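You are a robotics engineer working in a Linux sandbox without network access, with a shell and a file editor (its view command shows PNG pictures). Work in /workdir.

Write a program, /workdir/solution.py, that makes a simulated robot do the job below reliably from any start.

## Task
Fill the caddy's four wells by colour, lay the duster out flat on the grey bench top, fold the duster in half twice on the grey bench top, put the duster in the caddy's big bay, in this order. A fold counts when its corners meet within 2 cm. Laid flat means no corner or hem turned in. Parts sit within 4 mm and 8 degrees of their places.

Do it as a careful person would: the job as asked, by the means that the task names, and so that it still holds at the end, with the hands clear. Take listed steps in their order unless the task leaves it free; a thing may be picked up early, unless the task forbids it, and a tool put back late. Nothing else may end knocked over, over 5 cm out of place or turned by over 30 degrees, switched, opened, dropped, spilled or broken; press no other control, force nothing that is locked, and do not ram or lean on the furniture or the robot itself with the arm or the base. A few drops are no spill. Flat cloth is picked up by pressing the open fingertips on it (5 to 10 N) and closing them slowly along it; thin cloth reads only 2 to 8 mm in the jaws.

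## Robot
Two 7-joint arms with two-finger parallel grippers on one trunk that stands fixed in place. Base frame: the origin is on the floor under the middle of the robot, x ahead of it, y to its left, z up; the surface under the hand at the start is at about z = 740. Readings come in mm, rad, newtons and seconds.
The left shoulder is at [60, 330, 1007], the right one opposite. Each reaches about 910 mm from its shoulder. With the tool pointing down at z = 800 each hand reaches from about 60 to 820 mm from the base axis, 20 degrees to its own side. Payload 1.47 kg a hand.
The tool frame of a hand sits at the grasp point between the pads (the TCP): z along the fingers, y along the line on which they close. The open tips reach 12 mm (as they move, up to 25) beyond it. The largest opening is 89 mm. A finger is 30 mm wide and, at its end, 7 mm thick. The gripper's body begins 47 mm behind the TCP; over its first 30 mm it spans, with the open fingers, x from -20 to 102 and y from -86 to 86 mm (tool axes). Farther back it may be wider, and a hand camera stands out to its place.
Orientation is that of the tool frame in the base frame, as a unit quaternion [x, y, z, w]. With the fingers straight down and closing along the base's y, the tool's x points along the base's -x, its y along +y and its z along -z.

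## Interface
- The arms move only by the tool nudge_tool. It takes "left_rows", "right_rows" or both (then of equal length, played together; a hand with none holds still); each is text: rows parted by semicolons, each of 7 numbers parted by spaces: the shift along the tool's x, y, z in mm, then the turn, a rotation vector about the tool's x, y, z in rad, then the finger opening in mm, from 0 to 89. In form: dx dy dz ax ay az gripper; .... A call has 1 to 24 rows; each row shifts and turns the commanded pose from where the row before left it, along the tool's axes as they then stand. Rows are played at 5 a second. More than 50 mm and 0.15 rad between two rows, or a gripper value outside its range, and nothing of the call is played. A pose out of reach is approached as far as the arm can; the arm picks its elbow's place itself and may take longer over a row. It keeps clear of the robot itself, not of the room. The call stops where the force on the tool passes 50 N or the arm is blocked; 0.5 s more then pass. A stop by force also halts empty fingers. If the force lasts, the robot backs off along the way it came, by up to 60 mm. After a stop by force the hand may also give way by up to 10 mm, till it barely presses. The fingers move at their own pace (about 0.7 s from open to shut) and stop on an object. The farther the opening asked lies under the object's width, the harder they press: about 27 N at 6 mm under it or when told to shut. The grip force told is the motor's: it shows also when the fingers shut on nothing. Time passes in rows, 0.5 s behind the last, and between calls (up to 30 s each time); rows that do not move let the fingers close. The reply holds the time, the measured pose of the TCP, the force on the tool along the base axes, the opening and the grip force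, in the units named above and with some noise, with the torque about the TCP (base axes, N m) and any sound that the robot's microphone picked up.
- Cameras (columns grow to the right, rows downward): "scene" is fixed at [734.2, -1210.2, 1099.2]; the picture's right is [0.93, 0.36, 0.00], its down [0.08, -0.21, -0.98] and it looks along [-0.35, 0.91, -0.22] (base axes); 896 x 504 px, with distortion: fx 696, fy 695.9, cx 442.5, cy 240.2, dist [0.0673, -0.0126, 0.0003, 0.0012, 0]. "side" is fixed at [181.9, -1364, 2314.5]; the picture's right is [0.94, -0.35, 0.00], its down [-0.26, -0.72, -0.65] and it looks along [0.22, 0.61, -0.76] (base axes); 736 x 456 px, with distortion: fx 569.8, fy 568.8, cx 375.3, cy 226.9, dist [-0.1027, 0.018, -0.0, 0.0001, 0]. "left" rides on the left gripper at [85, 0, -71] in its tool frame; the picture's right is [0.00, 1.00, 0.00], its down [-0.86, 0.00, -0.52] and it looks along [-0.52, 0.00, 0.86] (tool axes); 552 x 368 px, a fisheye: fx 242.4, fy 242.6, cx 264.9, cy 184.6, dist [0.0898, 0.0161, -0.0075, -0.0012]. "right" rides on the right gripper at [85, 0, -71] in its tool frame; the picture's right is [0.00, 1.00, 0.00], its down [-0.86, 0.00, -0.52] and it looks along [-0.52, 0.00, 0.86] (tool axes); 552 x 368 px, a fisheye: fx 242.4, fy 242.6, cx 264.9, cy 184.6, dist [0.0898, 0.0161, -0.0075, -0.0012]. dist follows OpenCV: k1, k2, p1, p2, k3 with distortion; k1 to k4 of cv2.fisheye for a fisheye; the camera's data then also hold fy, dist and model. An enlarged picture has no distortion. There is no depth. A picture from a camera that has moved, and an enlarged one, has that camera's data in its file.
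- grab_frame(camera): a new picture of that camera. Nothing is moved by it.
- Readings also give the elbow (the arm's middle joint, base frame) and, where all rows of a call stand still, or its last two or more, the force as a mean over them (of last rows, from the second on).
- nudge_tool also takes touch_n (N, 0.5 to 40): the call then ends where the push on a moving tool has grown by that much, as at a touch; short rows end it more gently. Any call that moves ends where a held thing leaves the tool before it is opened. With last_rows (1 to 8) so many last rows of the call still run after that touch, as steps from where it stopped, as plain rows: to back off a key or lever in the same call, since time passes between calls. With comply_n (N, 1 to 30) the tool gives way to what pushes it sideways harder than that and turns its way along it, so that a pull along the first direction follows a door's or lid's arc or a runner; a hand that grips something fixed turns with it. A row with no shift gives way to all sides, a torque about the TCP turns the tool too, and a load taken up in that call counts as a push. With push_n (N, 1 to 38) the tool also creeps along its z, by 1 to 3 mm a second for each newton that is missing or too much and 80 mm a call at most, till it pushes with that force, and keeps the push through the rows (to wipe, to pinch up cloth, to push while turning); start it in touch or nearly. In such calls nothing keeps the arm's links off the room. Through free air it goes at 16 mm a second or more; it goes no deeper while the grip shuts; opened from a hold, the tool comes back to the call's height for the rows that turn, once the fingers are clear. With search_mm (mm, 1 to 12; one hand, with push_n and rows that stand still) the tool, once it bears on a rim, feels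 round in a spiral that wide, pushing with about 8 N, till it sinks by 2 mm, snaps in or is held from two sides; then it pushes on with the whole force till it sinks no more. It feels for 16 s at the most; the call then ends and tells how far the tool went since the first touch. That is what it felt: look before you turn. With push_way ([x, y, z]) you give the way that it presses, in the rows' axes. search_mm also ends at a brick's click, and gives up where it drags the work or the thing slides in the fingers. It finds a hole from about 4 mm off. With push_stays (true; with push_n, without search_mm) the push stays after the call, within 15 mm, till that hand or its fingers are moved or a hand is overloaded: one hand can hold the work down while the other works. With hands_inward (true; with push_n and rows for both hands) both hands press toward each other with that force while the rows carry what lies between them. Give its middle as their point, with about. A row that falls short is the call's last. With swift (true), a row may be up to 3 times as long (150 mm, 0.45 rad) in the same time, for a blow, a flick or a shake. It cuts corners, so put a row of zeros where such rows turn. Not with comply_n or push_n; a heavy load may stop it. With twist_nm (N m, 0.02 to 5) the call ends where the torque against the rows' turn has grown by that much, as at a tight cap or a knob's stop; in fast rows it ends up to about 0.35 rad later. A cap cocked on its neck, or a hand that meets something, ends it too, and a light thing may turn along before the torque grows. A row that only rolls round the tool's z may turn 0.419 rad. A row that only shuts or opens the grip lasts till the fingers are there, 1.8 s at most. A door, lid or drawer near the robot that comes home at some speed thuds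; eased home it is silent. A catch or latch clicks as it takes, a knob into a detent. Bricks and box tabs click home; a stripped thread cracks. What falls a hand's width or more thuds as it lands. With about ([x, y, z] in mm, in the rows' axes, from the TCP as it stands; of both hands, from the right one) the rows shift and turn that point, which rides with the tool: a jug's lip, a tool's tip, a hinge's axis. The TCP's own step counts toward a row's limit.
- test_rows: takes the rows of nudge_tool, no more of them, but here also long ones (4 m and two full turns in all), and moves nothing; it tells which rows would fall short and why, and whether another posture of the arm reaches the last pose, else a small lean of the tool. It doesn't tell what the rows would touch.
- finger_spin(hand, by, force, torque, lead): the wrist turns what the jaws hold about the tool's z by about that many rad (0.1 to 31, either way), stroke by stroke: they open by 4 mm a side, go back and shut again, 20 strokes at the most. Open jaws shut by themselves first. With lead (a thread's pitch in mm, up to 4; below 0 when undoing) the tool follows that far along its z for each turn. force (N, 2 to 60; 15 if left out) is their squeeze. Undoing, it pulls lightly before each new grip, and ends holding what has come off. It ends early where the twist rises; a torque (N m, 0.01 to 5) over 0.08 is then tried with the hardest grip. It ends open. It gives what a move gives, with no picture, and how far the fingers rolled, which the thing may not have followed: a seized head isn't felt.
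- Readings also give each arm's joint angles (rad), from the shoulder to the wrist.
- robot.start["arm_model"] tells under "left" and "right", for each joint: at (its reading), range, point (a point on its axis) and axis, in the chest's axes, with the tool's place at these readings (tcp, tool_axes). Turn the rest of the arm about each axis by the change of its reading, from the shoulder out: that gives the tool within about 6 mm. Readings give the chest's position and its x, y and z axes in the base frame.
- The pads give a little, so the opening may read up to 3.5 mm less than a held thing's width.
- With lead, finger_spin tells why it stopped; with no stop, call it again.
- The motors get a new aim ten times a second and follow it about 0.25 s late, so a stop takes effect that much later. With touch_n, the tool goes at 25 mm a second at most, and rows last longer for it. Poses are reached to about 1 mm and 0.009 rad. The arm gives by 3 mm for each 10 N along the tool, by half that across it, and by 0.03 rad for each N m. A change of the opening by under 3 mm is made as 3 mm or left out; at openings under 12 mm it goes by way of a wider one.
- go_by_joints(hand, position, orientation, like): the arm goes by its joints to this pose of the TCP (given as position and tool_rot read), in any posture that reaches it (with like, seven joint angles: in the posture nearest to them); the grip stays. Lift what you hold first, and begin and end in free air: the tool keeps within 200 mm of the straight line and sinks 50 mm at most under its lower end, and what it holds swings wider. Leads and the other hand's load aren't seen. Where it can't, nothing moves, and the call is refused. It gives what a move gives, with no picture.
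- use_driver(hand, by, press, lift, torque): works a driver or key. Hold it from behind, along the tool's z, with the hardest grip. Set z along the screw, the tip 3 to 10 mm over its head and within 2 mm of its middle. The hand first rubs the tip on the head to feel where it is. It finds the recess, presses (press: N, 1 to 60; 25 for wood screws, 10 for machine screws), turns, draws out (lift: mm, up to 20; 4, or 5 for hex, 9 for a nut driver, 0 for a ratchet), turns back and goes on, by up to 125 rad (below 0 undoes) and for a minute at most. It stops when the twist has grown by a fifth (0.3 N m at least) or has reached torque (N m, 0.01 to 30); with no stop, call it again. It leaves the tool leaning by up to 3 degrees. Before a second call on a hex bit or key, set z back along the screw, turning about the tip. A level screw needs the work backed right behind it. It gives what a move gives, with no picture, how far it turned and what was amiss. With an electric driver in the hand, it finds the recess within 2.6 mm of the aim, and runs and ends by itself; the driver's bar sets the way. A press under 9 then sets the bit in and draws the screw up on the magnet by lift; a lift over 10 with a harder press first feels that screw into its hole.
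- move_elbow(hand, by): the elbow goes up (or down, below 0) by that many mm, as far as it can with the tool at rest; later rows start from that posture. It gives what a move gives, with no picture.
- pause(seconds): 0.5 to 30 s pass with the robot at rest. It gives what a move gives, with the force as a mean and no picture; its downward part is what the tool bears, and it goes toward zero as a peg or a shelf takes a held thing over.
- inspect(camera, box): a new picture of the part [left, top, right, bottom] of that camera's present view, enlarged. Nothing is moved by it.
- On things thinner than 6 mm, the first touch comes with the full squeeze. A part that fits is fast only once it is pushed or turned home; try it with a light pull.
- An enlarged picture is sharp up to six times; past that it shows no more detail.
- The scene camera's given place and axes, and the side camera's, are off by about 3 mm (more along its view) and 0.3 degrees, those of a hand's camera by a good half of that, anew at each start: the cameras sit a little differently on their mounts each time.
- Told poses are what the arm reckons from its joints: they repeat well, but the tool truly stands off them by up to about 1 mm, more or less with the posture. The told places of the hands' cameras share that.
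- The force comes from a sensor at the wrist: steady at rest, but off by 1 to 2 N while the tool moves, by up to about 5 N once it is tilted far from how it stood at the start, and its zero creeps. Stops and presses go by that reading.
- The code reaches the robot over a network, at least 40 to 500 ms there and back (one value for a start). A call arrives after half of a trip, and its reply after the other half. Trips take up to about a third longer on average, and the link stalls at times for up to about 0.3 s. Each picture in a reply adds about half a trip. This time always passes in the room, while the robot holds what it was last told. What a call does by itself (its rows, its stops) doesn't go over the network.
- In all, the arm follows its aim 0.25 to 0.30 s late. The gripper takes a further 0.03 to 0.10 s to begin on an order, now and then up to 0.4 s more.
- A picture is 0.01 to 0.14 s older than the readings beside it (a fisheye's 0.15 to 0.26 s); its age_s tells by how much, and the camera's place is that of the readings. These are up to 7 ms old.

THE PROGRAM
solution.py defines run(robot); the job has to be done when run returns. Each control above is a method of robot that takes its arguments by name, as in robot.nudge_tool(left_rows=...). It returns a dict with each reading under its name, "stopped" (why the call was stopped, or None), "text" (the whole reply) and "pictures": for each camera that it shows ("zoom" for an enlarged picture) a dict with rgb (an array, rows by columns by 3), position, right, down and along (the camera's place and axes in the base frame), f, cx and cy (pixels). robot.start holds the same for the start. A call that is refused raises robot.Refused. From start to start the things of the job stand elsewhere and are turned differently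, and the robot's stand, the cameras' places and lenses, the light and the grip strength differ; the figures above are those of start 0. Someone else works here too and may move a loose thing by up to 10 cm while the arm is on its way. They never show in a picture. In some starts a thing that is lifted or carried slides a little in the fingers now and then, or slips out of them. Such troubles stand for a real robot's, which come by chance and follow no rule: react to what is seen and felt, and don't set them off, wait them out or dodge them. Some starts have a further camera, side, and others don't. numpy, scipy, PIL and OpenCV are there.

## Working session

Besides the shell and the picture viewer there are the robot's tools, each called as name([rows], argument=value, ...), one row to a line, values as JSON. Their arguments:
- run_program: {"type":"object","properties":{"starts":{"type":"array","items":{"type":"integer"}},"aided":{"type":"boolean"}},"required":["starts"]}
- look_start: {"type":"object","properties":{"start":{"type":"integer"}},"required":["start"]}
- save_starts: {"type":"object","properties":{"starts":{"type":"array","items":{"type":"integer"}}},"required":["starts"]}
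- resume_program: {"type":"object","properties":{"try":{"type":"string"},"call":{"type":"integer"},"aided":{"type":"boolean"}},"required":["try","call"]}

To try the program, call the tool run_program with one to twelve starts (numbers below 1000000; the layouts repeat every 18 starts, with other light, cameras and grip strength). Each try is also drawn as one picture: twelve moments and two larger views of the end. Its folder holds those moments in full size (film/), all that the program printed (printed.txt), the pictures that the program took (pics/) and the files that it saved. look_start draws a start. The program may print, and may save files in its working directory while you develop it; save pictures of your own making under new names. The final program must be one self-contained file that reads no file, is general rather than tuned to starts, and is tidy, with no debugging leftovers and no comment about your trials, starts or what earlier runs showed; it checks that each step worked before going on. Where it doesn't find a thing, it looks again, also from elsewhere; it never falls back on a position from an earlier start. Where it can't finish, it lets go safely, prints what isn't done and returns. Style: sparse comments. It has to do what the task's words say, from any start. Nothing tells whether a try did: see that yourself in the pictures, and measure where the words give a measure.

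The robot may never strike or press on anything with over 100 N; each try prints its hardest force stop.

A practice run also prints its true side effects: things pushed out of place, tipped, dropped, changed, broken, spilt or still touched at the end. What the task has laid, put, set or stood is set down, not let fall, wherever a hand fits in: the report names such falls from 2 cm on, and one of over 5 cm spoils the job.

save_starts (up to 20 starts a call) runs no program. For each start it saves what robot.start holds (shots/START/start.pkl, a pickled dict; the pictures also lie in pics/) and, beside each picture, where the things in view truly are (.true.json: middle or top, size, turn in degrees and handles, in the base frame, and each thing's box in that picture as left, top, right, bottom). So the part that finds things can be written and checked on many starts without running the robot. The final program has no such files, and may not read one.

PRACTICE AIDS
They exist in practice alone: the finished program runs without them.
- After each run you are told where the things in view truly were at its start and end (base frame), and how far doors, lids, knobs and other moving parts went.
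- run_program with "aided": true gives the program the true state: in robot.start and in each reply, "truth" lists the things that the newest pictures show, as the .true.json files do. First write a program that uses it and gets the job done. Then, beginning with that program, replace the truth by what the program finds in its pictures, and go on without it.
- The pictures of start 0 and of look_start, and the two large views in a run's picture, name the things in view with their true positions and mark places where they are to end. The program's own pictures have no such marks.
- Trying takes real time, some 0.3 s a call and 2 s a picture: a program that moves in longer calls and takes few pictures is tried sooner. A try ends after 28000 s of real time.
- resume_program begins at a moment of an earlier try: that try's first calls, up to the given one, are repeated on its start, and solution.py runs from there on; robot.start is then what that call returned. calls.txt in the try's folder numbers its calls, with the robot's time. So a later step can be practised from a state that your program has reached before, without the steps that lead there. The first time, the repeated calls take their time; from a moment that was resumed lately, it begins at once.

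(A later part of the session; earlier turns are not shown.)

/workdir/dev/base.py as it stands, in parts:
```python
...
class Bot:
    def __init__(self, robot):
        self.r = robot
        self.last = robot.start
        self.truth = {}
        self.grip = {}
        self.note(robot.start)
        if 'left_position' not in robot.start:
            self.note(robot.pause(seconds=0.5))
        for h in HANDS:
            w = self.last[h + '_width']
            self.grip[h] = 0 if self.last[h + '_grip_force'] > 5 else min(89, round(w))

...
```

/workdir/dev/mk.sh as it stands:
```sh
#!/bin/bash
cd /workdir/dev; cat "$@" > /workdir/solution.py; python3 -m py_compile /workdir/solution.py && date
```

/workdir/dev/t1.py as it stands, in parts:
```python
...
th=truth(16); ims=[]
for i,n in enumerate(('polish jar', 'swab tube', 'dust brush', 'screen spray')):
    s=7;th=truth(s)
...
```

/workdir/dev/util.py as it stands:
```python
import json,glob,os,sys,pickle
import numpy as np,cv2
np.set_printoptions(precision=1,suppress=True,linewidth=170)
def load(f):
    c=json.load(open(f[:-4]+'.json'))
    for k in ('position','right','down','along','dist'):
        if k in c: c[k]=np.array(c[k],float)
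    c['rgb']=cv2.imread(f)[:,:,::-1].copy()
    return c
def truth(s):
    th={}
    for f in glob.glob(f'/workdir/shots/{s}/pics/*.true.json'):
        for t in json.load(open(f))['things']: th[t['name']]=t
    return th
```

```bash
cd /workdir/dev && cat > a_core.py <<'E'
"""Fills the caddy's wells by colour, lays the duster out, folds it twice and puts it in the big bay."""
import itertools
import math

import cv2
import numpy as np
from scipy import ndimage, optimize
from scipy.spatial.transform import Rotation as Rot

HANDS = ('left', 'right')
SIDE = {'left': 1, 'right': -1}
BENCH = 740.0
UP = np.array([0.0, 0.0, 1.0])


class GiveUp(Exception):
    pass


# ---------------------------------------------------------------- geometry

def vec(*a):
    return np.array(a, float)


def at(xy, height):
    return vec(xy[0], xy[1], BENCH + height)


def norm(v):
    return float(np.linalg.norm(v))


def unit(v):
    return np.asarray(v, float) / (norm(v) + 1e-12)


def way(deg):
    return vec(math.cos(math.radians(deg)), math.sin(math.radians(deg)))


def heading(v):
    return math.degrees(math.atan2(v[1], v[0]))


def wrap(deg, near=0.0, period=360.0):
    return (deg - near + period / 2) % period - period / 2 + near


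def perp(v):
    return vec(-v[1], v[0])


def turn(axis, deg):
    return cv2.Rodrigues(unit(axis) * math.radians(deg))[0]


def rotvec(R):
    return Rot.from_matrix(R).as_rotvec()


def tool(yaw, lean=0.0, toward=None):
    """Fingers down with the camera side at the heading yaw, then leant so that they point toward a heading."""
    d = way(yaw if toward is None else toward)
    return turn(vec(d[1], -d[0], 0), lean) @ turn(UP, yaw) @ np.diag([1.0, -1.0, -1.0])


class Chain:
    """Kinematics of one arm, from the robot's own arm model."""

    def __init__(self, model, chest, axes):
        A = np.array(axes, float).T
        self.at = np.array(model['at'])
        self.lo, self.hi = np.array(model['range']).T
        self.points = np.array(model['point']) @ A.T + chest
        self.axes = np.array([unit(a) for a in np.array(model['axis']) @ A.T])
        self.tcp = A @ model['tcp'] + chest
        self.R = Rot.from_matrix(A @ np.array(model['tool_axes']).T).as_matrix()
        self.K = [np.cross(np.eye(3), a) for a in self.axes]
        self.shoulder = self.points[0]
        self.span = self.longest()

    def forward(self, q):
        M, t = np.eye(3), np.zeros(3)
        P, W = np.empty((7, 3)), np.empty((7, 3))
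        for i, d in enumerate(q - self.at):
            P[i], W[i] = M @ self.points[i] + t, M @ self.axes[i]
            M = M @ (np.eye(3) + math.sin(d) * self.K[i] + (1 - math.cos(d)) * self.K[i] @ self.K[i])
            t = P[i] - M @ self.points[i]
        return M @ self.tcp + t, M @ self.R, P, W

    def longest(self):
        P = self.points
        back = self.R.T @ (P[5] - self.tcp)
        self.wrist_back, self.wrist_side = -back[2], norm(back[:2])
        return norm(P[3] - P[0]) + norm(P[5] - P[3])

    def spare(self, p, R):
        """How many mm of reach the arm has left at this pose."""
        d = p - self.wrist_back * R[:, 2] - self.shoulder
        along = d @ R[:, 2]
        return self.span - math.hypot(along, norm(d - along * R[:, 2]) - self.wrist_side)

    def solve(self, p, R):
        """Joint angles with the elbow up, or None."""
        q = vec(heading(p - self.shoulder) * math.pi / 180 * np.sign(self.axes[0][2]), 0.3, 0, 2.0, 0, 0.6, 0)
        lo, hi = self.lo + 0.1, self.hi - 0.1
        weights = vec(1, 1, 0.2, 1, 0.5, 1, 1)
        for _ in range(120):
            c, C, P, W = self.forward(q)
            e = np.r_[p - c, 250 * rotvec(R @ C.T)]
            if norm(e) < 0.5:
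                return q
            J = np.vstack([np.cross(W, c - P).T, 250 * W.T]) * weights
            dq = weights * (J.T @ np.linalg.solve(J @ J.T + 40 * np.eye(6), e * min(1, 90 / norm(e))))
            q = np.clip(q + dq * min(1, 0.3 / (np.abs(dq).max() + 1e-9)), lo, hi)
        return None


# ---------------------------------------------------------------- pictures

def project(cam, P):
    P = np.asarray(P, float) - cam['position']
    x, y, z = P @ cam['right'], P @ cam['down'], P @ cam['along']
    if cam.get('model') == 'fisheye':
        r = np.hypot(x, y) + 1e-9
        t = np.arctan2(r, z)
        k = cam['dist']
        s = np.minimum(t, 1.5)
        s = t * (1 + s * s * (k[0] + s * s * (k[1] + s * s * (k[2] + s * s * k[3])))) / r
    else:
        s = 1 / np.maximum(z, 1e-3)
    return np.stack([cam['f'] * x * s + cam['cx'], cam.get('fy', cam['f']) * y * s + cam['cy']], -1)


def rays(cam, uv):
    uv = np.asarray(uv, float)
    x, y = (uv[..., 0] - cam['cx']) / cam['f'], (uv[..., 1] - cam['cy']) / cam.get('fy', cam['f'])
    z = np.ones_like(x)
    if cam.get('model') == 'fisheye':
        r = np.hypot(x, y) + 1e-9
        t = np.linspace(0, 1.5, 300)
        k = cam['dist']
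        t = np.interp(r, t * (1 + t * t * (k[0] + t * t * (k[1] + t * t * (k[2] + t * t * k[3])))), t)
        x, y, z = x * np.sin(t) / r, y * np.sin(t) / r, np.cos(t)
    return x[..., None] * cam['right'] + y[..., None] * cam['down'] + z[..., None] * cam['along']


def on_level(cam, uv, height):
    d = rays(cam, uv)
    reach = (BENCH + height - cam['position'][2]) / np.minimum(d[..., 2], -1e-3)
    return (cam['position'] + d * reach[..., None])[..., :2]


class Plan:
    """A level grid over the bench: rows run along x, columns along y."""

    def __init__(self, middle, half, cell, height):
        half = np.broadcast_to(half, 2)
        self.origin, self.cell = np.asarray(middle[:2], float) - half, cell
        self.shape = tuple(int(2 * h / cell) + 1 for h in half)
        self.xy = self.origin + cell * np.stack(np.indices(self.shape), -1)
        self.points = np.dstack([self.xy, np.full(self.shape, BENCH + height)])

    def take(self, cam, image):
        uv = project(cam, self.points).astype(np.float32)
        return cv2.remap(image.astype(np.float32), uv[..., 0], uv[..., 1], cv2.INTER_LINEAR)

    def read(self, image, xy):
        ij = (np.asarray(xy, float) - self.origin) / self.cell
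        return ndimage.map_coordinates(image.astype(np.float32), np.moveaxis(ij, -1, 0), order=1)


HUES = {'red': (-16, 9, 0.42), 'orange': (9, 31, 0.42), 'yellow': (41, 64, 0.45), 'green': (100, 165, 0.33),
        'blue': (186, 209, 0.5), 'navy': (209, 240, 0.3)}


def grey_of(pic):
    """The colour that the bench's grey has in a wide picture."""
    px = pic['rgb'].reshape(-1, 3).astype(float)
    px = px[(px.min(1) > 0.8 * px.max(1)) & (px.max(1) > 70)]
    level = px.sum(1)
    return np.median(px[level >= np.percentile(level, 40)], 0)


def sort_colours(pic, grey):
    rgb = cv2.GaussianBlur(pic['rgb'].astype(np.float32), (0, 0), 0.6) / grey.astype(np.float32)
    hue, sat, val = cv2.split(cv2.cvtColor(rgb, cv2.COLOR_RGB2HSV))
    hue = np.where(hue > 300, hue - 360, hue)
    pic['masks'] = {name: (hue >= a) & (hue < b) & (sat > s) & (val > 0.14) for name, (a, b, s) in HUES.items()}
    pic['masks']['dark'] = (val < 0.45) & (sat < 0.33)
    pic['masks']['pale'] = (val > 0.45) & (sat < 0.16)
    pic['hsv'] = hue, sat, val
    return pic


# ---------------------------------------------------------------- the robot

class Rig:
    """Motion and pictures in base coordinates."""

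    def __init__(self, robot):
        self.robot = robot
        start = self.now = robot.start
        self.chain = {h: Chain(start['arm_model'][h], np.array(start['chest position']), start['chest axes'])
                      for h in HANDS}
        self.opening = {h: 89.0 for h in HANDS}
        self.grey, self.mount, self.first = {}, {}, {}
        for h in HANDS:
            pic = dict(start['pictures'][h])
            p, R = self.pose(h)
            self.grey[h] = grey_of(pic)
            self.mount[h] = [R.T @ (pic['position'] - p)] + [R.T @ pic[k] for k in ('right', 'down', 'along')]
            self.first[h] = sort_colours(pic, self.grey[h])

    def pose(self, h):
        return np.array(self.now[h + '_position'], float), Rot.from_quat(self.now[h + '_tool_rot']).as_matrix()

    def width(self, h):
        return self.now[h + '_width']

    def force(self, h):
        return np.array(self.now.get(h + '_mean force', self.now[h + '_contact_force']), float)

    def nudge(self, paths, **options):
        """Plays rows of (place, axes, opening) for each hand. Returns why it stopped, if it did."""
        count = len(next(iter(paths.values())))
        last = {h: self.pose(h) for h in paths}
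        for first in range(0, count, 24):
            rows = {}
            for h, path in paths.items():
                text = []
                for p, R, opening in path[first:first + 24]:
                    shift, spin = last[h][1].T @ (p - last[h][0]), rotvec(last[h][1].T @ R)
                    text.append('%.2f %.2f %.2f %.4f %.4f %.4f %.1f' % (*shift, *spin, opening))
                    last[h], self.opening[h] = (p, R), opening
                rows[h + '_rows'] = ';'.join(text)
            self.now = self.robot.nudge_tool(**rows, **options)
            if self.now['stopped']:
                return self.now['stopped']
        return None

    def move(self, legs, step=40.0, rest=1, **options):
        """Straight legs for one hand or both. A leg ends at (place, axes, opening); None keeps a value."""
        legs = {h: v if isinstance(v, list) else [v] for h, v in legs.items()}
        here = {h: (*self.pose(h), self.opening[h]) for h in legs}
        paths = {h: [] for h in legs}
        for k in range(len(next(iter(legs.values())))):
            there = {h: tuple(old if new is None else new for new, old in itertools.zip_longest(legs[h][k], here[h]))
                     for h in legs}
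            spin = {h: rotvec(here[h][1].T @ there[h][1]) for h in legs}
            n = max(math.ceil(max(norm(there[h][0] - here[h][0]) / step, norm(spin[h]) / 0.14, 1)) for h in legs)
            for h in legs:
                paths[h] += [(here[h][0] + (there[h][0] - here[h][0]) * i / n,
                              here[h][1] @ cv2.Rodrigues(spin[h] * i / n)[0], there[h][2]) for i in range(1, n + 1)]
            here = there
        return self.nudge({h: paths[h] + [here[h]] * rest for h in legs}, **options)

    def trim(self, h, p, R, within=0.35):
        for _ in range(3):
            q, Q = self.pose(h)
            if norm(q - p) < within and norm(rotvec(Q.T @ R)) < 0.005:
                break
            self.move({h: (p, R)})

    def set_fingers(self, **openings):
        return self.move({h: (None, None, w) for h, w in openings.items()}, rest=0) if False else self.nudge(
            {h: [(*self.pose(h), w)] * 2 for h, w in openings.items()})

    def swing(self, h, p, R):
        """Goes through free air into an elbow-up posture."""
        q = self.chain[h].solve(p, R)
        like = {} if q is None else {'like': q.tolist()}
        try:
            self.now = self.robot.go_by_joints(hand=h, position=p.tolist(),
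                                               orientation=Rot.from_matrix(R).as_quat().tolist(), **like)
        except self.robot.Refused:
            return False
        return True

    def camera(self, h):
        p, R = self.pose(h)
        place, right, down, along = self.mount[h]
        return dict(self.first[h], position=p + R @ place, right=R @ right, down=R @ down, along=R @ along)

    def over(self, h, xy, height, R):
        """Where the tool has to be for its camera to stand over a place."""
        return at(xy - (R @ self.mount[h][0])[:2], height)

    def picture(self, h):
        return sort_colours(dict(self.robot.grab_frame(camera=h)['pictures'][h]), self.grey[h])

    def close_up(self, h, points):
        """An enlarged picture that takes in these points."""
        cam = self.camera(h)
        size = np.array(cam['rgb'].shape[1::-1])
        uv = project(cam, points)
        lo = np.clip(uv.min(0), 0, size - 40)
        hi = np.clip(uv.max(0), lo + 40, size)
        reply = self.robot.inspect(camera=h, box=[int(v) for v in (*lo, *hi)])
        return sort_colours(dict(reply['pictures']['zoom']), self.grey[h])


def disc(xy, radius, *heights):
    return np.array([at(xy + radius * way(a), z) for z in heights for a in range(0, 360, 30)])
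E
python3 - <<'E'
s=open('/workdir/dev/a_core.py').read()
s=s.replace("""        return self.move({h: (None, None, w) for h, w in openings.items()}, rest=0) if False else self.nudge(
            {h: [(*self.pose(h), w)] * 2 for h, w in openings.items()})""","""        return self.nudge({h: [(*self.pose(h), w)] * 2 for h, w in openings.items()})""")
open('/workdir/dev/a_core.py','w').write(s)
E
cat > b_see.py <<'E'


# ---------------------------------------------------------------- the caddy and the things for its wells

CADDY_TOP, CADDY_FLOOR = 30.0, 3.5
# parts: bottom, top, lower radius, upper radius, shade; grip: height of the TCP on the thing; ring: its well's ring
THINGS = {
    'red': dict(name='polish jar', grip=60, width=45, ring=24.3, parts=[
        (0, 24, 22, 22, 'pale'), (24, 43, 22, 22, 'red'), (43, 57, 22.5, 22.5, 'red')]),
    'green': dict(name='dust brush', grip=62, width=18, ring=11.2, parts=[
        (0, 65, 9, 9, 'green'), (65, 75, 8.3, 8.3, None), (75, 92, 7.3, 10, 'dark'), (92, 100, 10, 6, 'dark')]),
    'yellow': dict(name='swab tube', grip=98, width=27, ring=15.2, parts=[
        (0, 29, 13, 13, 'pale'), (29, 77, 13, 13, 'yellow'), (77, 84, 13, 13, 'pale'), (84, 98, 13.5, 13.5, 'yellow')]),
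    'blue': dict(name='screen spray', grip=88, width=34, ring=19.3, parts=[
        (0, 33, 17, 17, 'pale'), (33, 80, 17, 17, 'blue'), (80, 84, 17, 17, 'pale'), (84, 95, 17, 9, 'pale'),
        (95, 107, 10, 10, 'blue'), (107, 120, 6.5, 6.5, 'pale')]),
}
for _t in THINGS.values():
    _t['height'] = _t['parts'][-1][1]
    _t['radius'] = _t['parts'][0][2]
SHADES = ['none', 'pale', 'dark', 'red', 'green', 'yellow', 'blue']
CIRCLE = np.array([way(a) for a in range(0, 360, 15)])


def outline_of(cam, colour, foot, axis):
    """The thing's parts as polygons in a picture, the farthest first."""
    u = unit(np.cross(axis, vec(0.6, 0.8, 0.1)))
    ring = CIRCLE @ np.array([u, np.cross(axis, u)])
    eye = (cam['position'] - foot) @ axis
    parts = sorted(THINGS[colour]['parts'], key=lambda s: -abs((s[0] + s[1]) / 2 - eye))
    rims = np.array([[foot + z0 * axis + r0 * ring, foot + z1 * axis + r1 * ring] for z0, z1, r0, r1, _ in parts])
    return [(uv.reshape(-1, 2), part[4]) for uv, part in zip(project(cam, rims), parts)]


def likeness(pic, colour, foot, axis, window, hidden=None):
    """Overlap (0 to 1) between the thing's colours, drawn at this pose, and those seen in a window of the picture."""
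    (u0, v0), (u1, v1) = window
    drawn = np.zeros((v1 - v0, u1 - u0), np.uint8)
    for uv, shade in outline_of(pic, colour, foot, axis):
        hull = cv2.convexHull(np.clip((uv - (u0, v0)) * 16, -1e6, 1e6).astype(np.int32))
        cv2.fillConvexPoly(drawn, hull, SHADES.index(shade or 'none'), shift=4)
    shared = either = 0
    for shade in {colour} | ({'dark'} if colour == 'green' else set()):
        a, b = drawn == SHADES.index(shade), pic['masks'][shade][v0:v1, u0:u1]
        if hidden is not None:
            a, b = a & ~hidden[v0:v1, u0:u1], b & ~hidden[v0:v1, u0:u1]
        shared, either = shared + np.count_nonzero(a & b), either + np.count_nonzero(a | b)
    return shared / max(either, 1)


def window_round(pic, colour, foot, axis, spare):
    uv = np.vstack([p for p, _ in outline_of(pic, colour, foot, axis)])
    pad = spare * pic['f'] / norm(foot + 40 * axis - pic['position']) + 2
    size = np.array(pic['rgb'].shape[1::-1])
    lo = np.clip(uv.min(0) - pad, 0, size - 2).astype(int)
    return lo, np.clip(uv.max(0) + pad, lo + 1, size).astype(int)


def climb(score, x, steps, finest):
    """Pattern search for the best score."""
    x, steps = np.array(x, float), np.array(steps, float)
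    best = score(x)
    for _ in range(60):
        moved = False
        for i, sign in itertools.product(range(len(x)), (1, -1)):
            y = x.copy()
            y[i] += sign * steps[i]
            value = score(y)
            if value > best + 1e-6:
                x, best, moved = y, value, True
        if not moved:
            if steps[0] <= finest:
                break
            steps /= 2
    return x, best


def finger_mask(pic):
    """The gripper's own black parts: dark patches that run into the picture's border."""
    labels, _ = ndimage.label(pic['masks']['dark'])
    edge = np.unique(np.r_[labels[-1], labels[:, 0], labels[:, -1]])
    return np.isin(labels, edge[edge > 0])


def blobs(mask, least):
    n, labels, stats, middles = cv2.connectedComponentsWithStats(mask.astype(np.uint8))
    return [(labels == i, middles[i]) for i in 1 + np.argsort(-stats[1:, 4])[:8] if stats[i, 4] >= least]


def fit_upright(pic, colour, xy, level=0.0, finest=0.5):
    hidden = finger_mask(pic)
    for step in (6.0, 1.0):
        window = window_round(pic, colour, at(xy, level), UP, 14 if step > 1 else 8)
        xy, score = climb(lambda v: likeness(pic, colour, at(v, level), UP, window, hidden), xy, (step, step),
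                          max(finest, step / 4) if step > 1 else finest)
    return xy, score


def find_upright(pic, colour):
    """The best standing match in a picture, as (place, likeness)."""
    parts = [s for s in THINGS[colour]['parts'] if s[4] == colour]
    best = None, 0.0
    for _, middle in blobs(ndimage.binary_closing(pic['masks'][colour], iterations=2), 12):
        for height in {(parts[0][0] + parts[0][1]) / 2, (parts[-1][0] + parts[-1][1]) / 2}:
            xy = on_level(pic, middle, height)
            if 200 < xy[0] < 950 and abs(xy[1]) < 700:
                best = max(best, fit_upright(pic, colour, xy), key=lambda f: f[1])
    return best


def find_ring(pic, colour, near=None):
    """The middle of a well's coloured ring and the share of the ring that shows."""
    radius = THINGS[colour]['ring']
    plan = Plan(near, 130, 1.0, CADDY_TOP) if near is not None else Plan((650, -200), (350, 450), 1.5, CADDY_TOP)
    seen, navy = plan.take(pic, pic['masks'][colour]), plan.take(pic, pic['masks']['navy'])
    k = int((radius + 8) / plan.cell)
    r = np.hypot(*np.mgrid[-k:k + 1, -k:k + 1]) * plan.cell

    def share(image, zone):
        return cv2.filter2D(image, -1, (zone / zone.sum()).astype(np.float32))
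    score = share(seen, abs(r - radius) < 1.3) - share(seen, abs(r - radius) > 4)
    score *= share(navy, (r > radius + 3) & (r < radius + 8)) > 0.3
    xy = plan.xy[np.unravel_index(score.argmax(), score.shape)]
    points = on_level(pic, np.argwhere(pic['masks'][colour])[:, ::-1], CADDY_TOP)
    for band in (3.5, 2.5, 2.0):
        points = points[abs(np.linalg.norm(points - xy, axis=1) - radius) < band + 1]
        if len(points) < 12 or score.max() < 0.1:
            return None, 0.0
        xy = optimize.least_squares(lambda v: np.linalg.norm(points - v[:2], axis=1) - v[2], [*xy, radius],
                                    bounds=([-2e3, -2e3, radius - 0.6], [2e3, 2e3, radius + 0.6])).x[:2]
    d = points - xy
    return xy, len(np.unique((np.arctan2(d[:, 1], d[:, 0]) + np.pi) * 12 // np.pi % 24)) / 24


def find_front_edge(pic, y0, y1):
    """x of the bench's front edge, where its pale top gives way to the floor."""
    plan = Plan((450, (y0 + y1) / 2), (300, (y1 - y0) / 2), 2.0, 0)
    hue, sat, val = pic['hsv']
    pale = plan.take(pic, (val > 0.72) & (sat < 0.13)) > 0.5
    floor = plan.take(pic, (val > 0.2) & (val < 0.95) & ((val < 0.72) | (sat > 0.13)) & (sat < 0.42)) > 0.5
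    k = np.r_[np.ones(12), np.zeros(13)]
    step = (ndimage.correlate1d(floor.astype(float), k, 0, mode='constant')
            * ndimage.correlate1d(pale.astype(float), k[::-1], 0, mode='constant')).mean(1) / 144
    return (plan.xy[step.argmax(), 0, 0], step.max())
E
cat > t4.py <<'E'
from util import *
import time
exec(open('a_core.py').read()+open('b_see.py').read())
for s in range(18):
    d=pickle.load(open(f'../shots/{s}/start.pkl','rb')); th=truth(s)
    class R: start=d
    t=time.time()
    rig=Rig(R); o=f'{s:2d} '
    for c in THINGS:
        best=max((find_upright(rig.first[h],c) for h in HANDS),key=lambda f:f[1])
        o+=' %s %.2f %s'%(c[0],best[1],None if best[0] is None else (best[0]-th[THINGS[c]['name']]['centre'][:2]).round(0))
    o+=' |'
    for c,dy in zip(THINGS,(-66.5,-16.5,24.5,72.4)):
        xy,sh=find_ring(rig.first['right'],c)
        o+=' %.2f %s'%(sh,None if xy is None else (xy-th["caddy's big bay"]['top'][:2]-[130,dy]).round(0))
    e=find_front_edge(rig.first['left'],0,300)
    print(o,'edge %.0f %.2f'%(e[0]-th['grey bench top']['top'][0]+340,e[1]),'%.1fs'%(time.time()-t))
print(rig.chain['left'].span,rig.chain['left'].wrist_back,rig.chain['left'].wrist_side)
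for h in HANDS:
  for p,R in ((at((500,SIDE[h]*200),300),tool(0,31)),(at((700,0),26),tool(-30*SIDE[h],10)),(at((350,0),26),tool(60*SIDE[h],0))):
    print(h,np.round(rig.chain[h].solve(p,R),2).tolist(),rig.chain[h].spare(p,R))
E
python3 t4.py
```

```text
 0  r 0.91 [-3. -0.] g 0.66 [-0.  1.] y 0.84 [0. 2.] b 0.89 [-2. -2.] | 0.00 None 0.79 [-3. -1.] 0.17 [-4.  0.] 1.00 [-3. -1.] edge -9 0.95 0.6s
 1  r 0.96 [-1. -3.] g 0.75 [-1.  3.] y 0.91 [1. 3.] b 0.70 [3. 5.] | 0.46 [-207. -191.] 0.46 [1. 2.] 0.33 [3. 3.] 1.00 [0. 2.] edge -11 1.00 0.6s
 2  r 0.91 [-0. -0.] g 0.68 [-2. -3.] y 0.89 [-1. -0.] b 0.73 [-1. -4.] | 0.96 [-194. -232.] 0.29 [-0. -2.] 0.29 [-1. -1.] 1.00 [-1. -3.] edge -11 0.67 0.5s
 3  r 0.86 [ -2. -12.] g 0.70 [-2. -6.] y 0.82 [ 0. -7.] b 0.57 [ 2. -1.] | 0.00 None 0.00 None 0.00 None 0.75 [-7. -3.] edge -13 1.00 0.5s
 4  r 0.86 [-2.  3.] g 0.69 [-0. -0.] y 0.78 [-0. -0.] b 0.55 [-2. -1.] | 0.00 None 0.00 None 0.00 None 1.00 [-3. -1.] edge -11 1.00 0.5s
 5  r 0.89 [  87. -500.] g 0.67 [1. 0.] y 0.86 [-3. -3.] b 0.71 [ 3. -5.] | 1.00 [-203. -244.] 0.38 [-2.  1.] 0.29 [-5.  3.] 0.83 [-4.  1.] edge -9 1.00 0.5s
 6  r 0.79 [2. 1.] g 0.56 [-3.  1.] y 0.77 [ 1. -3.] b 0.64 [ 1. -5.] | 0.00 None 0.00 None 0.00 None 0.88 [-6.  1.] edge -13 1.00 0.5s
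 7  r 0.86 [-5. -4.] g 0.67 [-3.  3.] y 0.76 [-5.  4.] b 0.70 [-1. -1.] | 0.29 [ -98. -354.] 0.29 [-251.   87.] 0.00 None 0.62 [-7. -1.] edge -13 0.98 0.5s
 8  r 0.83 [4. 2.] g 0.67 [2. 0.] y 0.80 [3. 3.] b 0.63 [ 3. -0.] | 0.00 None 0.00 None 0.00 None 1.00 [2. 0.] edge -7 0.99 0.5s
 9  r 0.87 [-2. -6.] g 0.67 [-4. -2.] y 0.83 [-1. -2.] b 0.73 [-1. -2.] | 0.00 None 0.00 None 0.00 None 0.88 [-2. -2.] edge -15 1.00 0.5s
10  r 0.85 [ 0. -6.] g 0.66 [1. 2.] y 0.78 [ 1. -1.] b 0.68 [1. 0.] | 0.00 None 0.00 None 1.00 [-223.  -29.] 0.71 [-1. -1.] edge -9 0.95 0.5s
11  r 0.87 [-2. -7.] g 0.72 [-0. -0.] y 0.86 [ 0. -3.] b 0.52 [-3. -1.] | 0.00 None 0.00 None 0.00 None 0.58 [-11.  -5.] edge -11 0.96 0.5s
12  r 0.84 [ 1. -2.] g 0.64 [0. 2.] y 0.81 [ 0. -1.] b 0.39 [4. 1.] | 0.00 None 0.00 None 0.00 None 0.75 [-2. -2.] edge 185 0.20 0.5s
13  r 0.87 [3. 1.] g 0.63 [-1.  0.] y 0.78 [6. 6.] b 0.65 [-3.  3.] | 0.00 None 0.00 None 0.00 None 0.54 [ 3. -0.] edge -13 1.00 0.5s
14  r 0.87 [-3. -8.] g 0.67 [-0. -2.] y 0.80 [ 0. -1.] b 0.81 [ -7. -15.] | 0.00 None 0.00 None 0.00 None 0.96 [-4. -3.] edge -15 1.00 0.5s
15  r 0.85 [-2. -6.] g 0.67 [-5. -6.] y 0.81 [-2. -4.] b 0.94 [-2.  2.] | 1.00 [-110. -243.] 0.00 None 0.00 None 0.83 [-8. -5.] edge -13 1.00 0.6s
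16  r 0.86 [-3. -1.] g 0.69 [2. 0.] y 0.82 [-3. -2.] b 0.84 [ 2. -3.] | 1.00 [-197. -234.] 0.50 [-2. -1.] 0.25 [-4.  1.] 1.00 [-6. -1.] edge -5 0.17 0.6s
17  r 0.86 [ 1. -3.] g 0.69 [0. 1.] y 0.81 [ 2. -3.] b 0.64 [-1. -0.] | 0.00 None 0.00 None 1.00 [-237.   42.] 0.83 [-5. -3.] edge -11 1.00 0.5s
648.8215246735106 246.76947041642876 75.99242528559321
left [0.34, -0.41, 0.0, 2.43, -0.3, 0.63, 0.54] 306.3020784854123
left [0.47, 1.0, 0.0, 1.16, 0.01, 0.81, -0.06] 46.173614957047334
left [0.87, 0.27, -0.02, 2.36, 0.01, 0.51, 1.89] 285.37262046932716
right [0.34, -0.41, 0.0, 2.43, -0.3, 0.63, 0.54] 306.2640907430691
right [0.47, 1.0, 0.0, 1.16, 0.01, 0.81, -0.06] 46.13215302708454
right [0.87, 0.27, -0.02, 2.36, 0.01, 0.51, 1.89] 285.34213004735875
```

```bash
cd /workdir/dev && python3 - <<'E'
s=open('b_see.py').read()
s=s.replace('''def find_upright(pic, colour):
    """The best standing match in a picture, as (place, likeness)."""''','''def find_upright(pic, colour, on_bench):
    """The best standing match in a picture, as (place, likeness)."""''')
s=s.replace("if 200 < xy[0] < 950 and abs(xy[1]) < 700:","if on_bench(xy):")
s=s.replace('''def find_ring(pic, colour, near=None):''','''def caddy_candidates(pic):
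    plan = Plan((650, -150), (400, 550), 4.0, CADDY_TOP / 2)
    patches = blobs(ndimage.binary_opening(plan.take(pic, pic['masks']['navy']) > 0.5, iterations=2), 800)
    patches.sort(key=lambda b: abs(math.log(b[0].sum() * plan.cell ** 2 / (200 * 260))))
    return [plan.xy[mask].mean(0) for mask, _ in patches[:3]]


def find_ring(pic, colour, near, within):''')
s=s.replace("plan = Plan(near, 130, 1.0, CADDY_TOP) if near is not None else Plan((650, -200), (350, 450), 1.5, CADDY_TOP)","plan = Plan(near, within + radius, 1.0, CADDY_TOP)")
open('b_see.py','w').write(s)
E
cat > c_wells.py <<'E'


# ---------------------------------------------------------------- the bench

class Bench:
    """What is known of the bench: its front edge and the caddy."""

    def __init__(self, rig):
        self.rig = rig
        self.wells = {}
        self.ahead = self.bay = self.front = None

    def survey(self, y, x=490.0, h='right'):
        self.rig.move({h: (at((x, y), 340), tool(0, 31), 89)})
        return self.rig.picture(h)

    def find_caddy(self, guesses):
        """Looks at each likely place from above, till the row of rings shows."""
        rig = self.rig
        for guess in guesses:
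            R = tool(0, 31)
            p = rig.over('right', guess + (45, 0), 260, R)
            p[0] = min(p[0], 720)
            rig.move({'right': (p, R, 89)})
            pic = rig.close_up('right', disc(guess + (40, 0), 160, CADDY_TOP))
            rings = {c: find_ring(pic, c, guess, 160) for c in THINGS}
            rings = {c: xy for c, (xy, share) in rings.items() if share > 0.5}
            if self.set_wells(rings, guess):
                return True
        return False

    def set_wells(self, rings, middle):
        known = self.wells
        if len(rings) < len(THINGS):
            shared = [c for c in rings if c in known]
            if len(shared) < 2:
                return False
            a, b = shared[0], shared[-1]
            M = turn(UP, heading(rings[b] - rings[a]) - heading(known[b] - known[a]))[:2, :2]
            rings = {c: rings.get(c, rings[a] + M @ (known[c] - known[a])) for c in known}
        ends = max(itertools.combinations(rings.values(), 2), key=lambda e: norm(e[0] - e[1]))
        ahead, centre = perp(unit(ends[1] - ends[0])), (ends[0] + ends[1]) / 2
        if abs(norm(ends[1] - ends[0]) - 140) > 25 or max(abs((xy - centre) @ ahead) for xy in rings.values()) > 4:
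            return False
        self.ahead = ahead * np.sign((centre - middle) @ ahead)
        self.wells = rings
        self.bay = centre - 130 * self.ahead + 3 * unit(rings['red'] - rings['blue'])
        return True

    def locate(self):
        for y in (None, -250, -450, -50):
            pic = self.rig.first['right'] if y is None and not self.wells else self.survey(y or -300)
            if self.find_caddy(caddy_candidates(pic)):
                return
        raise GiveUp('the caddy was not found')

    def from_caddy(self, xy):
        """Distance to the caddy's outer wall, below zero inside it."""
        d = np.asarray(xy) - (self.bay + 32 * self.ahead)
        return np.maximum(abs(d @ self.ahead) - 130, abs(d @ perp(self.ahead)) - 100)

    def holds(self, xy):
        return -330 < xy[0] - self.bay[0] < 330 and -250 < xy[1] - self.bay[1] < 800


# ---------------------------------------------------------------- filling the wells

def gripper_points(opening):
    w = opening / 2
    half = [(x, y, z) for x in (-15, 0, 15) for y, z in ((w, 24), (w + 7, 24), (w + 13, 11), (w, 0), (w + 13, -5))]
    half += [(x, y, z) for x in (-12, 12) for y, z in ((w + 20, -20), (w + 36, -38), (w + 52, -52))]
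    half += [(x, y, -47) for x in (-20, 0, 20) for y in (0, 18, 36, 55)]
    half += [(x, y, z) for x in (-38, 38) for y in (0, 25, 50) for z in (-80, -115, -150, -190)]
    half += [(-62, 17, -80), (-62, 17, -125), (100, 15, -75), (85, 15, -55)]
    return np.vstack([half, np.array(half) * (1, -1, 1)]).astype(float)


def clearance(points, others):
    gaps = [np.maximum(np.linalg.norm(points[:, :2] - xy, axis=1) - THINGS[c]['radius'] - 1,
                       points[:, 2] - BENCH - THINGS[c]['height'] - CADDY_FLOOR).min() for c, xy in others.items()]
    return min(gaps, default=1e3)


class Wells:
    HAND = 'right'

    def __init__(self, rig, bench):
        self.rig, self.bench = rig, bench
        self.where, self.seated = {}, set()

    def sight(self, pics):
        for colour in set(THINGS) - self.seated:
            xy, score = max((find_upright(pic, colour, self.bench.holds) for pic in pics), key=lambda f: f[1])
            log('sight', colour, xy, score)
            if score > 0.42:
                self.where[colour] = xy

    def search(self, colour):
        self.where.pop(colour, None)
        for dx, dy in ((-130, 100), (-130, -120), (-50, 300), (50, 0)):
            x, y = self.bench.bay + (dx, dy)
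            self.sight([self.bench.survey(y, np.clip(x, 420, 600))])
            if colour in self.where:
                return True
        return False

    def others(self, colour):
        return {c: xy for c, xy in self.where.items() if c != colour}

    def plan_grasp(self, colour, xy):
        """The heading and lean that keep the hand clear of the neighbours, with the well in reach."""
        thing, chain, bench = THINGS[colour], self.rig.chain[self.HAND], self.bench
        points = gripper_points(thing['width'] + 22)
        p, well = at(xy, thing['grip']), at(bench.wells[colour], thing['grip'] + 50)
        straight = heading(p - chain.shoulder)
        options = []
        for lean, off in itertools.product(range(8, 49, 4), range(-100, 101, 10)):
            R = tool(straight + off, lean)
            spare = min(chain.spare(p, R), chain.spare(p + 110 * UP, R))
            if min(spare, chain.spare(well, tool(heading(bench.ahead), lean))) < 15:
                continue
            hand = p + points @ R.T
            gap = min(clearance(hand, self.others(colour)),
                      np.maximum(bench.from_caddy(hand[:, :2]), hand[:, 2] - BENCH - CADDY_TOP).min() + 12)
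            cost = 2 * max(0, 14 - gap) + 0.3 * max(0, 25 - gap) + 0.04 * abs(off) + 0.15 * abs(lean - 24) \
                + 0.1 * max(0, spare - 370)
            options.append((cost, straight + off, lean, gap))
        for _, yaw, lean, gap in sorted(options)[:25]:
            if chain.solve(p, tool(yaw, lean)) is not None:
                log('grasp plan', yaw, lean, gap)
                return yaw, lean, gap
        raise GiveUp('the %s is out of reach' % thing['name'])

    def pick(self, colour):
        """Takes a standing thing. Returns the lean of the tool and the thing's foot and axis in the tool's axes."""
        rig, h, thing = self.rig, self.HAND, THINGS[colour]
        xy = self.where[colour]
        for _ in range(4):
            yaw, lean, _ = self.plan_grasp(colour, xy)
            R = tool(yaw, lean)
            rig.move({h: (rig.over(h, xy, 168, R), R, 89)})
            pic = rig.close_up(h, disc(xy, 60, 0, thing['height']))
            seen, score = find_upright(pic, colour, self.bench.holds)
            log('close look', seen, score)
            if score < 0.6:
                return None
            seen, score = fit_upright(pic, colour, seen, finest=0.12)
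            shift, xy = norm(seen - xy), seen
            self.where[colour] = xy
            if shift < 9:
                break
        else:
            return None
        log('fine', xy, score, truth=thing['name'])
        p = at(xy, thing['grip'])
        rig.move({h: [(at(xy, 168), R, thing['width'] + 22), (at(xy, thing['height'] + 40),)]}, rest=0)
        if rig.move({h: (p, R)}, step=5, touch_n=5):
            log('blocked on the way down')
            rig.move({h: (at(xy, 168), R)})
            return None
        rig.trim(h, p, R)
        pic = rig.close_up(h, disc(xy, 40, 0, thing['height']))
        seen, score = fit_upright(pic, colour, xy, finest=0.12)
        log('between fingers', seen - xy, score)
        if score < 0.5 or norm(seen - xy) > 6:
            rig.move({h: (at(xy, 168), R)})
            return None
        rig.set_fingers(**{h: thing['width'] - 8})
        log('gripped', rig.width(h), rig.now[h + '_grip_force'], rig.force(h))
        if not self.in_hand(colour):
            rig.set_fingers(**{h: thing['width'] + 22})
            rig.move({h: (at(xy, 168), R)})
            return None
        rig.close_up(h, disc(xy, 40, 0, thing['height']))
        p, R = rig.pose(h)
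        foot = R.T @ (at(xy, 0) - p)
        foot[1] = 0
        return lean, foot, R.T @ UP

    def in_hand(self, colour):
        return abs(self.rig.width(self.HAND) - THINGS[colour]['width'] + 1) < 5.5

    def carry_height(self, colour, a, b, foot, yaws, lean):
        """How high the thing's foot has to be to pass everything on the way."""
        thing = THINGS[colour]
        points = gripper_points(thing['width'])
        for height in (48, 75, 105):
            gaps = []
            for t in np.linspace(0, 1, 16):
                R, base = tool(yaws[0] + t * (yaws[1] - yaws[0]), lean), at(a + t * (b - a), height)
                swept = np.vstack([base + (points - foot) @ R.T, disc(base[:2], thing['radius'], height)])
                gaps.append(clearance(swept, self.others(colour)))
            if min(gaps) > min(18, gaps[0] - 1, gaps[-1] - 1):
                return height
        return 138

    def put(self, colour, lean, foot, axis):
        rig, h, thing, bench = self.rig, self.HAND, THINGS[colour], self.bench
        p, R0 = rig.pose(h)
        yaw = heading(bench.ahead)
        R = tool(yaw, lean)
        near = bench.wells[colour] - 78 * bench.ahead
        height = self.carry_height(colour, self.where[colour], near, foot, (heading(R0[:, 0]), yaw), lean)
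        del self.where[colour]
        why = rig.move({h: [(p + height * UP,), (at(near, height) - R @ foot, R), (at(near, 48) - R @ foot,)]}, step=30)
        log('carried', height, why, rig.width(h), rig.now[h + '_elbow'])
        if why or not self.in_hand(colour):
            return False
        pic = rig.close_up(h, np.vstack([disc(bench.wells[colour], 36, CADDY_TOP), disc(near, 30, 48, 48 + thing['height'])]))
        well, share = find_ring(pic, colour, bench.wells[colour], 30)
        log('well', well, share, None if well is None else well - bench.wells[colour], truth=thing['name'])
        if share < 0.5:
            return False
        bench.wells[colour] = well
        rig.move({h: [(at(well, 48) - R @ foot,), (at(well, CADDY_TOP + 4) - R @ foot,)]}, step=25)
        for _ in range(3):
            p, Q = rig.pose(h)
            miss = at(well, CADDY_TOP + 4) - (p + Q @ foot)
            if norm(miss[:2]) < 0.3:
                break
            rig.move({h: (p + miss,)})
        log('over the well', miss, rig.force(h))

        def depth():
            p, Q = rig.pose(h)
            return (p + Q @ foot)[2] - BENCH
        why = rig.move({h: (rig.pose(h)[0] + (CADDY_FLOOR - 3 - depth()) * UP,)}, step=3, touch_n=4, rest=0)
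        log('lowered', depth(), rig.force(h), why and why[:40])
        if depth() > CADDY_FLOOR + 3:
            p, Q = rig.pose(h)
            rig.nudge({h: [(p, Q, rig.opening[h])] * 4}, push_n=10, search_mm=4, push_way=(Q.T @ -UP).round(3).tolist())
            log('searched', depth(), rig.pose(h)[0] - p, rig.force(h), rig.now['stopped'], rig.now['text'].split('\n')[:2], rig.now['text'].split('\n')[-2:])
        rig.set_fingers(**{h: thing['width'] + 6})
        p, Q = rig.pose(h)
        rig.move({h: [(at(p, thing['height'] + 40),), (at(p, 175),)]}, step=20)
        pic = rig.close_up(h, disc(well, 50, 0, thing['height']))
        seen, score = fit_upright(pic, colour, well, CADDY_FLOOR)
        log('seated?', seen - well, score, truth=thing['name'])
        self.where[colour] = well
        self.seated.add(colour)
        return True

    def fill(self):
        self.sight(list(self.rig.first.values()))
        for colour in THINGS:
            for _ in range(4):
                if colour not in self.where and not self.search(colour):
                    break
                held = self.pick(colour)
                if held is None:
                    self.search(colour)
                elif self.put(colour, *held):
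                    break
                else:
                    p, _ = self.rig.pose(self.HAND)
                    self.rig.move({self.HAND: (at(p, 200),)})
E
cat > dbg.py <<'E'


import time as _time
_T0 = _time.time()
_DBG = dict(rig=None, truth={})
np.set_printoptions(precision=1, suppress=True, linewidth=200)


def log(*a, truth=None):
    rig = _DBG['rig']
    a = ['%.2f' % v if isinstance(v, (float, np.floating)) else v for v in a]
    t = _DBG['truth'].get(truth)
    if t:
        a += ['| TRUE', t.get('own_corners') or t['centre'], t.get('lies_open') or t.get('tilt')]
    with open('log.txt', 'a') as f:
        print('[%d %.0fs %.0fw]' % (_DBG['n'], rig.now.get('time', 0) if rig else 0, _time.time() - _T0), *a, file=f)


class Spy:
    def __init__(self, robot):
        self._r = robot
        self.start, self.Refused = robot.start, robot.Refused
        _DBG['n'] = 0
        self._note(robot.start)

    def _note(self, r):
        for t in r.get('truth', []):
            _DBG['truth'][t['name']] = t

    def __getattr__(self, name):
        def call(**kw):
            r = getattr(self._r, name)(**kw)
            _DBG['n'] += 1
            self._note(r)
            if r.get('pictures'):
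                with open('pics.txt', 'a') as f:
                    import glob, json
                    rig = _DBG['rig']
                    print(json.dumps(dict(n=_DBG['n'], file=sorted(glob.glob('pics/*.png'))[-1], cam=kw.get('camera'), truth=r.get('truth'),
                                          now={k: v for k, v in (rig.now if rig else {}).items() if k.endswith(('position', 'rot', 'width'))})), file=f)
            extra = [l for l in r['text'].split('\n') if not l.startswith(('time', 'left_', 'right_', 'chest', 'left joints', 'right joints', 'taken')) and 'times; it has' not in l]
            if extra and not ('as much as was asked' in extra[0] and len(extra) == 1):
                log('   !', name, ' / '.join(extra)[:330])
            for h in HANDS:
                if h + '_elbow' in r and r[h + '_elbow'][2] < 1050:
                    log('   ! low elbow', h, r[h + '_elbow'])
            return r
        return call
E
cat > m1.py <<'E'


def run(robot):
    rig = _DBG['rig'] = Rig(Spy(robot))
    bench = Bench(rig)
    log(rig.swing('left', at((400, 400), 330), tool(0, 15)), rig.now['left_joint angles'])
    log(rig.swing('right', at((490, -300), 340), tool(0, 31)), rig.now['right_joint angles'])
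    bench.locate()
    log('bay', bench.bay, bench.ahead, bench.wells)
    Wells(rig, bench).fill()
    bench.survey(bench.bay[1] + 200)
E
./mk.sh a_core.py dbg.py b_see.py c_wells.py m1.py
```

```text
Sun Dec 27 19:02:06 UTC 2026
```

run_program(starts=[0,7,11,14], aided=true)

```text
start 0: the program ran to its end; ended at 152 s after 104 calls; force stops 0; side effects: none; picture: runs/007_start0/film.png
truly, at the start (base frame, mm): screen spray middle [337.0, -456.0, 800.0], turned 122.0 degrees; swab tube middle [368.0, -121.0, 789.0], turned -180.0 degrees; dust brush middle [317.0, -123.0, 790.0], turned -99.0 degrees; polish jar middle [344.0, -540.0, 768.0], turned 64.0 degrees; duster middle [518.0, 184.0, 758.0], its own corners [[518.0, 269.0, 756.0], [561.0, 202.0, 741.0], [414.0, 86.0, 741.0], [501.0, 249.0, 751.0]], 25% lying open; grey bench top top [635.0, -30.0, 740.0], turned -90.0 degrees; caddy's big bay top [488.0, -375.0, 744.0], turned -90.0 degrees; cleaning caddy middle [520.0, -375.0, 755.0], turned -90.0 degrees; scrap tray middle [475.0, -748.0, 752.0], turned 0.0 degrees
truly, at the end (base frame, mm): screen spray middle [618.0, -302.0, 804.0], turned -130.0 degrees; swab tube middle [616.0, -351.0, 793.0], turned 175.0 degrees; dust brush middle [317.0, -123.0, 790.0], turned -99.0 degrees; polish jar middle [494.0, -300.0, 766.0], turned 86.0 degrees; duster middle [518.0, 184.0, 758.0], its own corners [[518.0, 269.0, 756.0], [561.0, 202.0, 741.0], [414.0, 86.0, 741.0], [501.0, 249.0, 751.0]], 25% lying open; grey bench top top [635.0, -30.0, 740.0], turned -90.0 degrees; caddy's big bay top [488.0, -375.0, 744.0], turned -90.0 degrees; cleaning caddy middle [520.0, -375.0, 755.0], turned -90.0 degrees

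start 7: the program ran to its end; ended at 117 s after 90 calls; force stops 0; side effects: none; picture: runs/007_start7/film.png
truly, at the start (base frame, mm): screen spray middle [628.0, 29.0, 800.0], turned 25.0 degrees; swab tube middle [576.0, -433.0, 789.0], turned 50.0 degrees; dust brush middle [552.0, -155.0, 790.0], turned -71.0 degrees; polish jar middle [645.0, -368.0, 768.0], turned -102.0 degrees; duster middle [699.0, 365.0, 761.0], its own corners [[726.0, 457.0, 741.0], [766.0, 386.0, 745.0], [592.0, 283.0, 741.0], [672.0, 417.0, 741.0]], 23% lying open; grey bench top top [835.0, 120.0, 740.0], turned -90.0 degrees; caddy's big bay top [688.0, -225.0, 744.0], turned -90.0 degrees; cleaning caddy middle [720.0, -225.0, 755.0], turned -90.0 degrees
truly, at the end (base frame, mm): screen spray middle [815.0, -152.0, 804.0], turned -7.0 degrees; swab tube middle [818.0, -200.0, 793.0], turned 61.0 degrees; dust brush middle [552.0, -155.0, 790.0], turned -71.0 degrees; polish jar middle [816.0, -291.0, 772.0], turned -108.0 degrees; duster middle [699.0, 365.0, 761.0], its own corners [[726.0, 457.0, 741.0], [766.0, 386.0, 745.0], [592.0, 283.0, 741.0], [672.0, 417.0, 741.0]], 23% lying open; grey bench top top [835.0, 120.0, 740.0], turned -90.0 degrees; caddy's big bay top [688.0, -225.0, 744.0], turned -90.0 degrees

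start 11: the program ran to its end; ended at 137 s after 84 calls; force stops 0; side effects: none; picture: runs/007_start11/film.png
truly, at the start (base frame, mm): screen spray middle [487.0, -485.0, 800.0], turned -165.0 degrees; swab tube middle [643.0, -188.0, 789.0], turned 140.0 degrees; dust brush middle [526.0, -213.0, 790.0], turned -86.0 degrees; polish jar middle [479.0, -413.0, 768.0], turned 139.0 degrees; duster middle [584.0, 215.0, 759.0], its own corners [[616.0, 315.0, 741.0], [649.0, 229.0, 750.0], [478.0, 126.0, 741.0], [556.0, 257.0, 741.0]], 23% lying open; grey bench top top [785.0, -30.0, 740.0], turned -90.0 degrees; caddy's big bay top [639.0, -375.0, 744.0], turned -90.0 degrees
truly, at the end (base frame, mm): screen spray middle [768.0, -302.0, 804.0], turned -147.0 degrees; swab tube middle [767.0, -351.0, 793.0], turned 126.0 degrees; dust brush middle [526.0, -213.0, 790.0], turned -86.0 degrees; polish jar middle [767.0, -442.0, 772.0], turned -149.0 degrees; duster middle [584.0, 215.0, 759.0], its own corners [[616.0, 315.0, 741.0], [649.0, 229.0, 750.0], [478.0, 126.0, 741.0], [556.0, 257.0, 741.0]], 23% lying open; grey bench top top [785.0, -30.0, 740.0], turned -90.0 degrees; caddy's big bay top [639.0, -375.0, 744.0], turned -90.0 degrees; cleaning caddy middle [670.0, -375.0, 755.0], turned -90.0 degrees

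start 14: the program crashed; ended at 26 s after 15 calls; force stops 0; side effects: none; picture: runs/007_start14/film.png
truly, at the start (base frame, mm): screen spray middle [461.0, -358.0, 800.0], turned 159.0 degrees; swab tube middle [481.0, -300.0, 789.0], turned 145.0 degrees; dust brush middle [489.0, 8.0, 790.0], turned -80.0 degrees; polish jar middle [714.0, 117.0, 768.0], turned -31.0 degrees; duster middle [623.0, 455.0, 759.0], its own corners [[649.0, 542.0, 741.0], [689.0, 471.0, 750.0], [518.0, 374.0, 741.0], [599.0, 517.0, 741.0]], 24% lying open; grey bench top top [785.0, 170.0, 740.0], turned -90.0 degrees; caddy's big bay top [638.0, -175.0, 744.0], turned -90.0 degrees; cleaning caddy middle [670.0, -175.0, 755.0], turned -90.0 degrees
truly, at the end (base frame, mm): screen spray middle [461.0, -358.0, 800.0], turned 159.0 degrees; swab tube middle [481.0, -300.0, 789.0], turned 145.0 degrees; dust brush middle [489.0, 8.0, 790.0], turned -80.0 degrees; polish jar middle [769.0, 189.0, 768.0], turned -30.0 degrees; duster middle [623.0, 455.0, 759.0], its own corners [[649.0, 542.0, 741.0], [689.0, 471.0, 750.0], [518.0, 374.0, 741.0], [599.0, 517.0, 741.0]], 24% lying open; grey bench top top [785.0, 170.0, 740.0], turned -90.0 degrees; caddy's big bay top [638.0, -175.0, 744.0], turned -90.0 degrees; cleaning caddy middle [670.0, -175.0, 755.0], turned -90.0 degrees
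Traceback (most recent call last):
  File "solution.py", line 769, in run
    Wells(rig, bench).fill()
    ~~~~~~~~~~~~~~~~~~~~~~^^
  File "solution.py", line 752, in fill
    held = self.pick(colour)
  File "solution.py", line 642, in pick
    yaw, lean, _ = self.plan_grasp(colour, xy)
                   ~~~~~~~~~~~~~~~^^^^^^^^^^^^
  File "solution.py", line 635, in plan_grasp
    raise GiveUp('the %s is out of reach' % thing['name'])
<run_path>.GiveUp: the polish jar is out of reach
```

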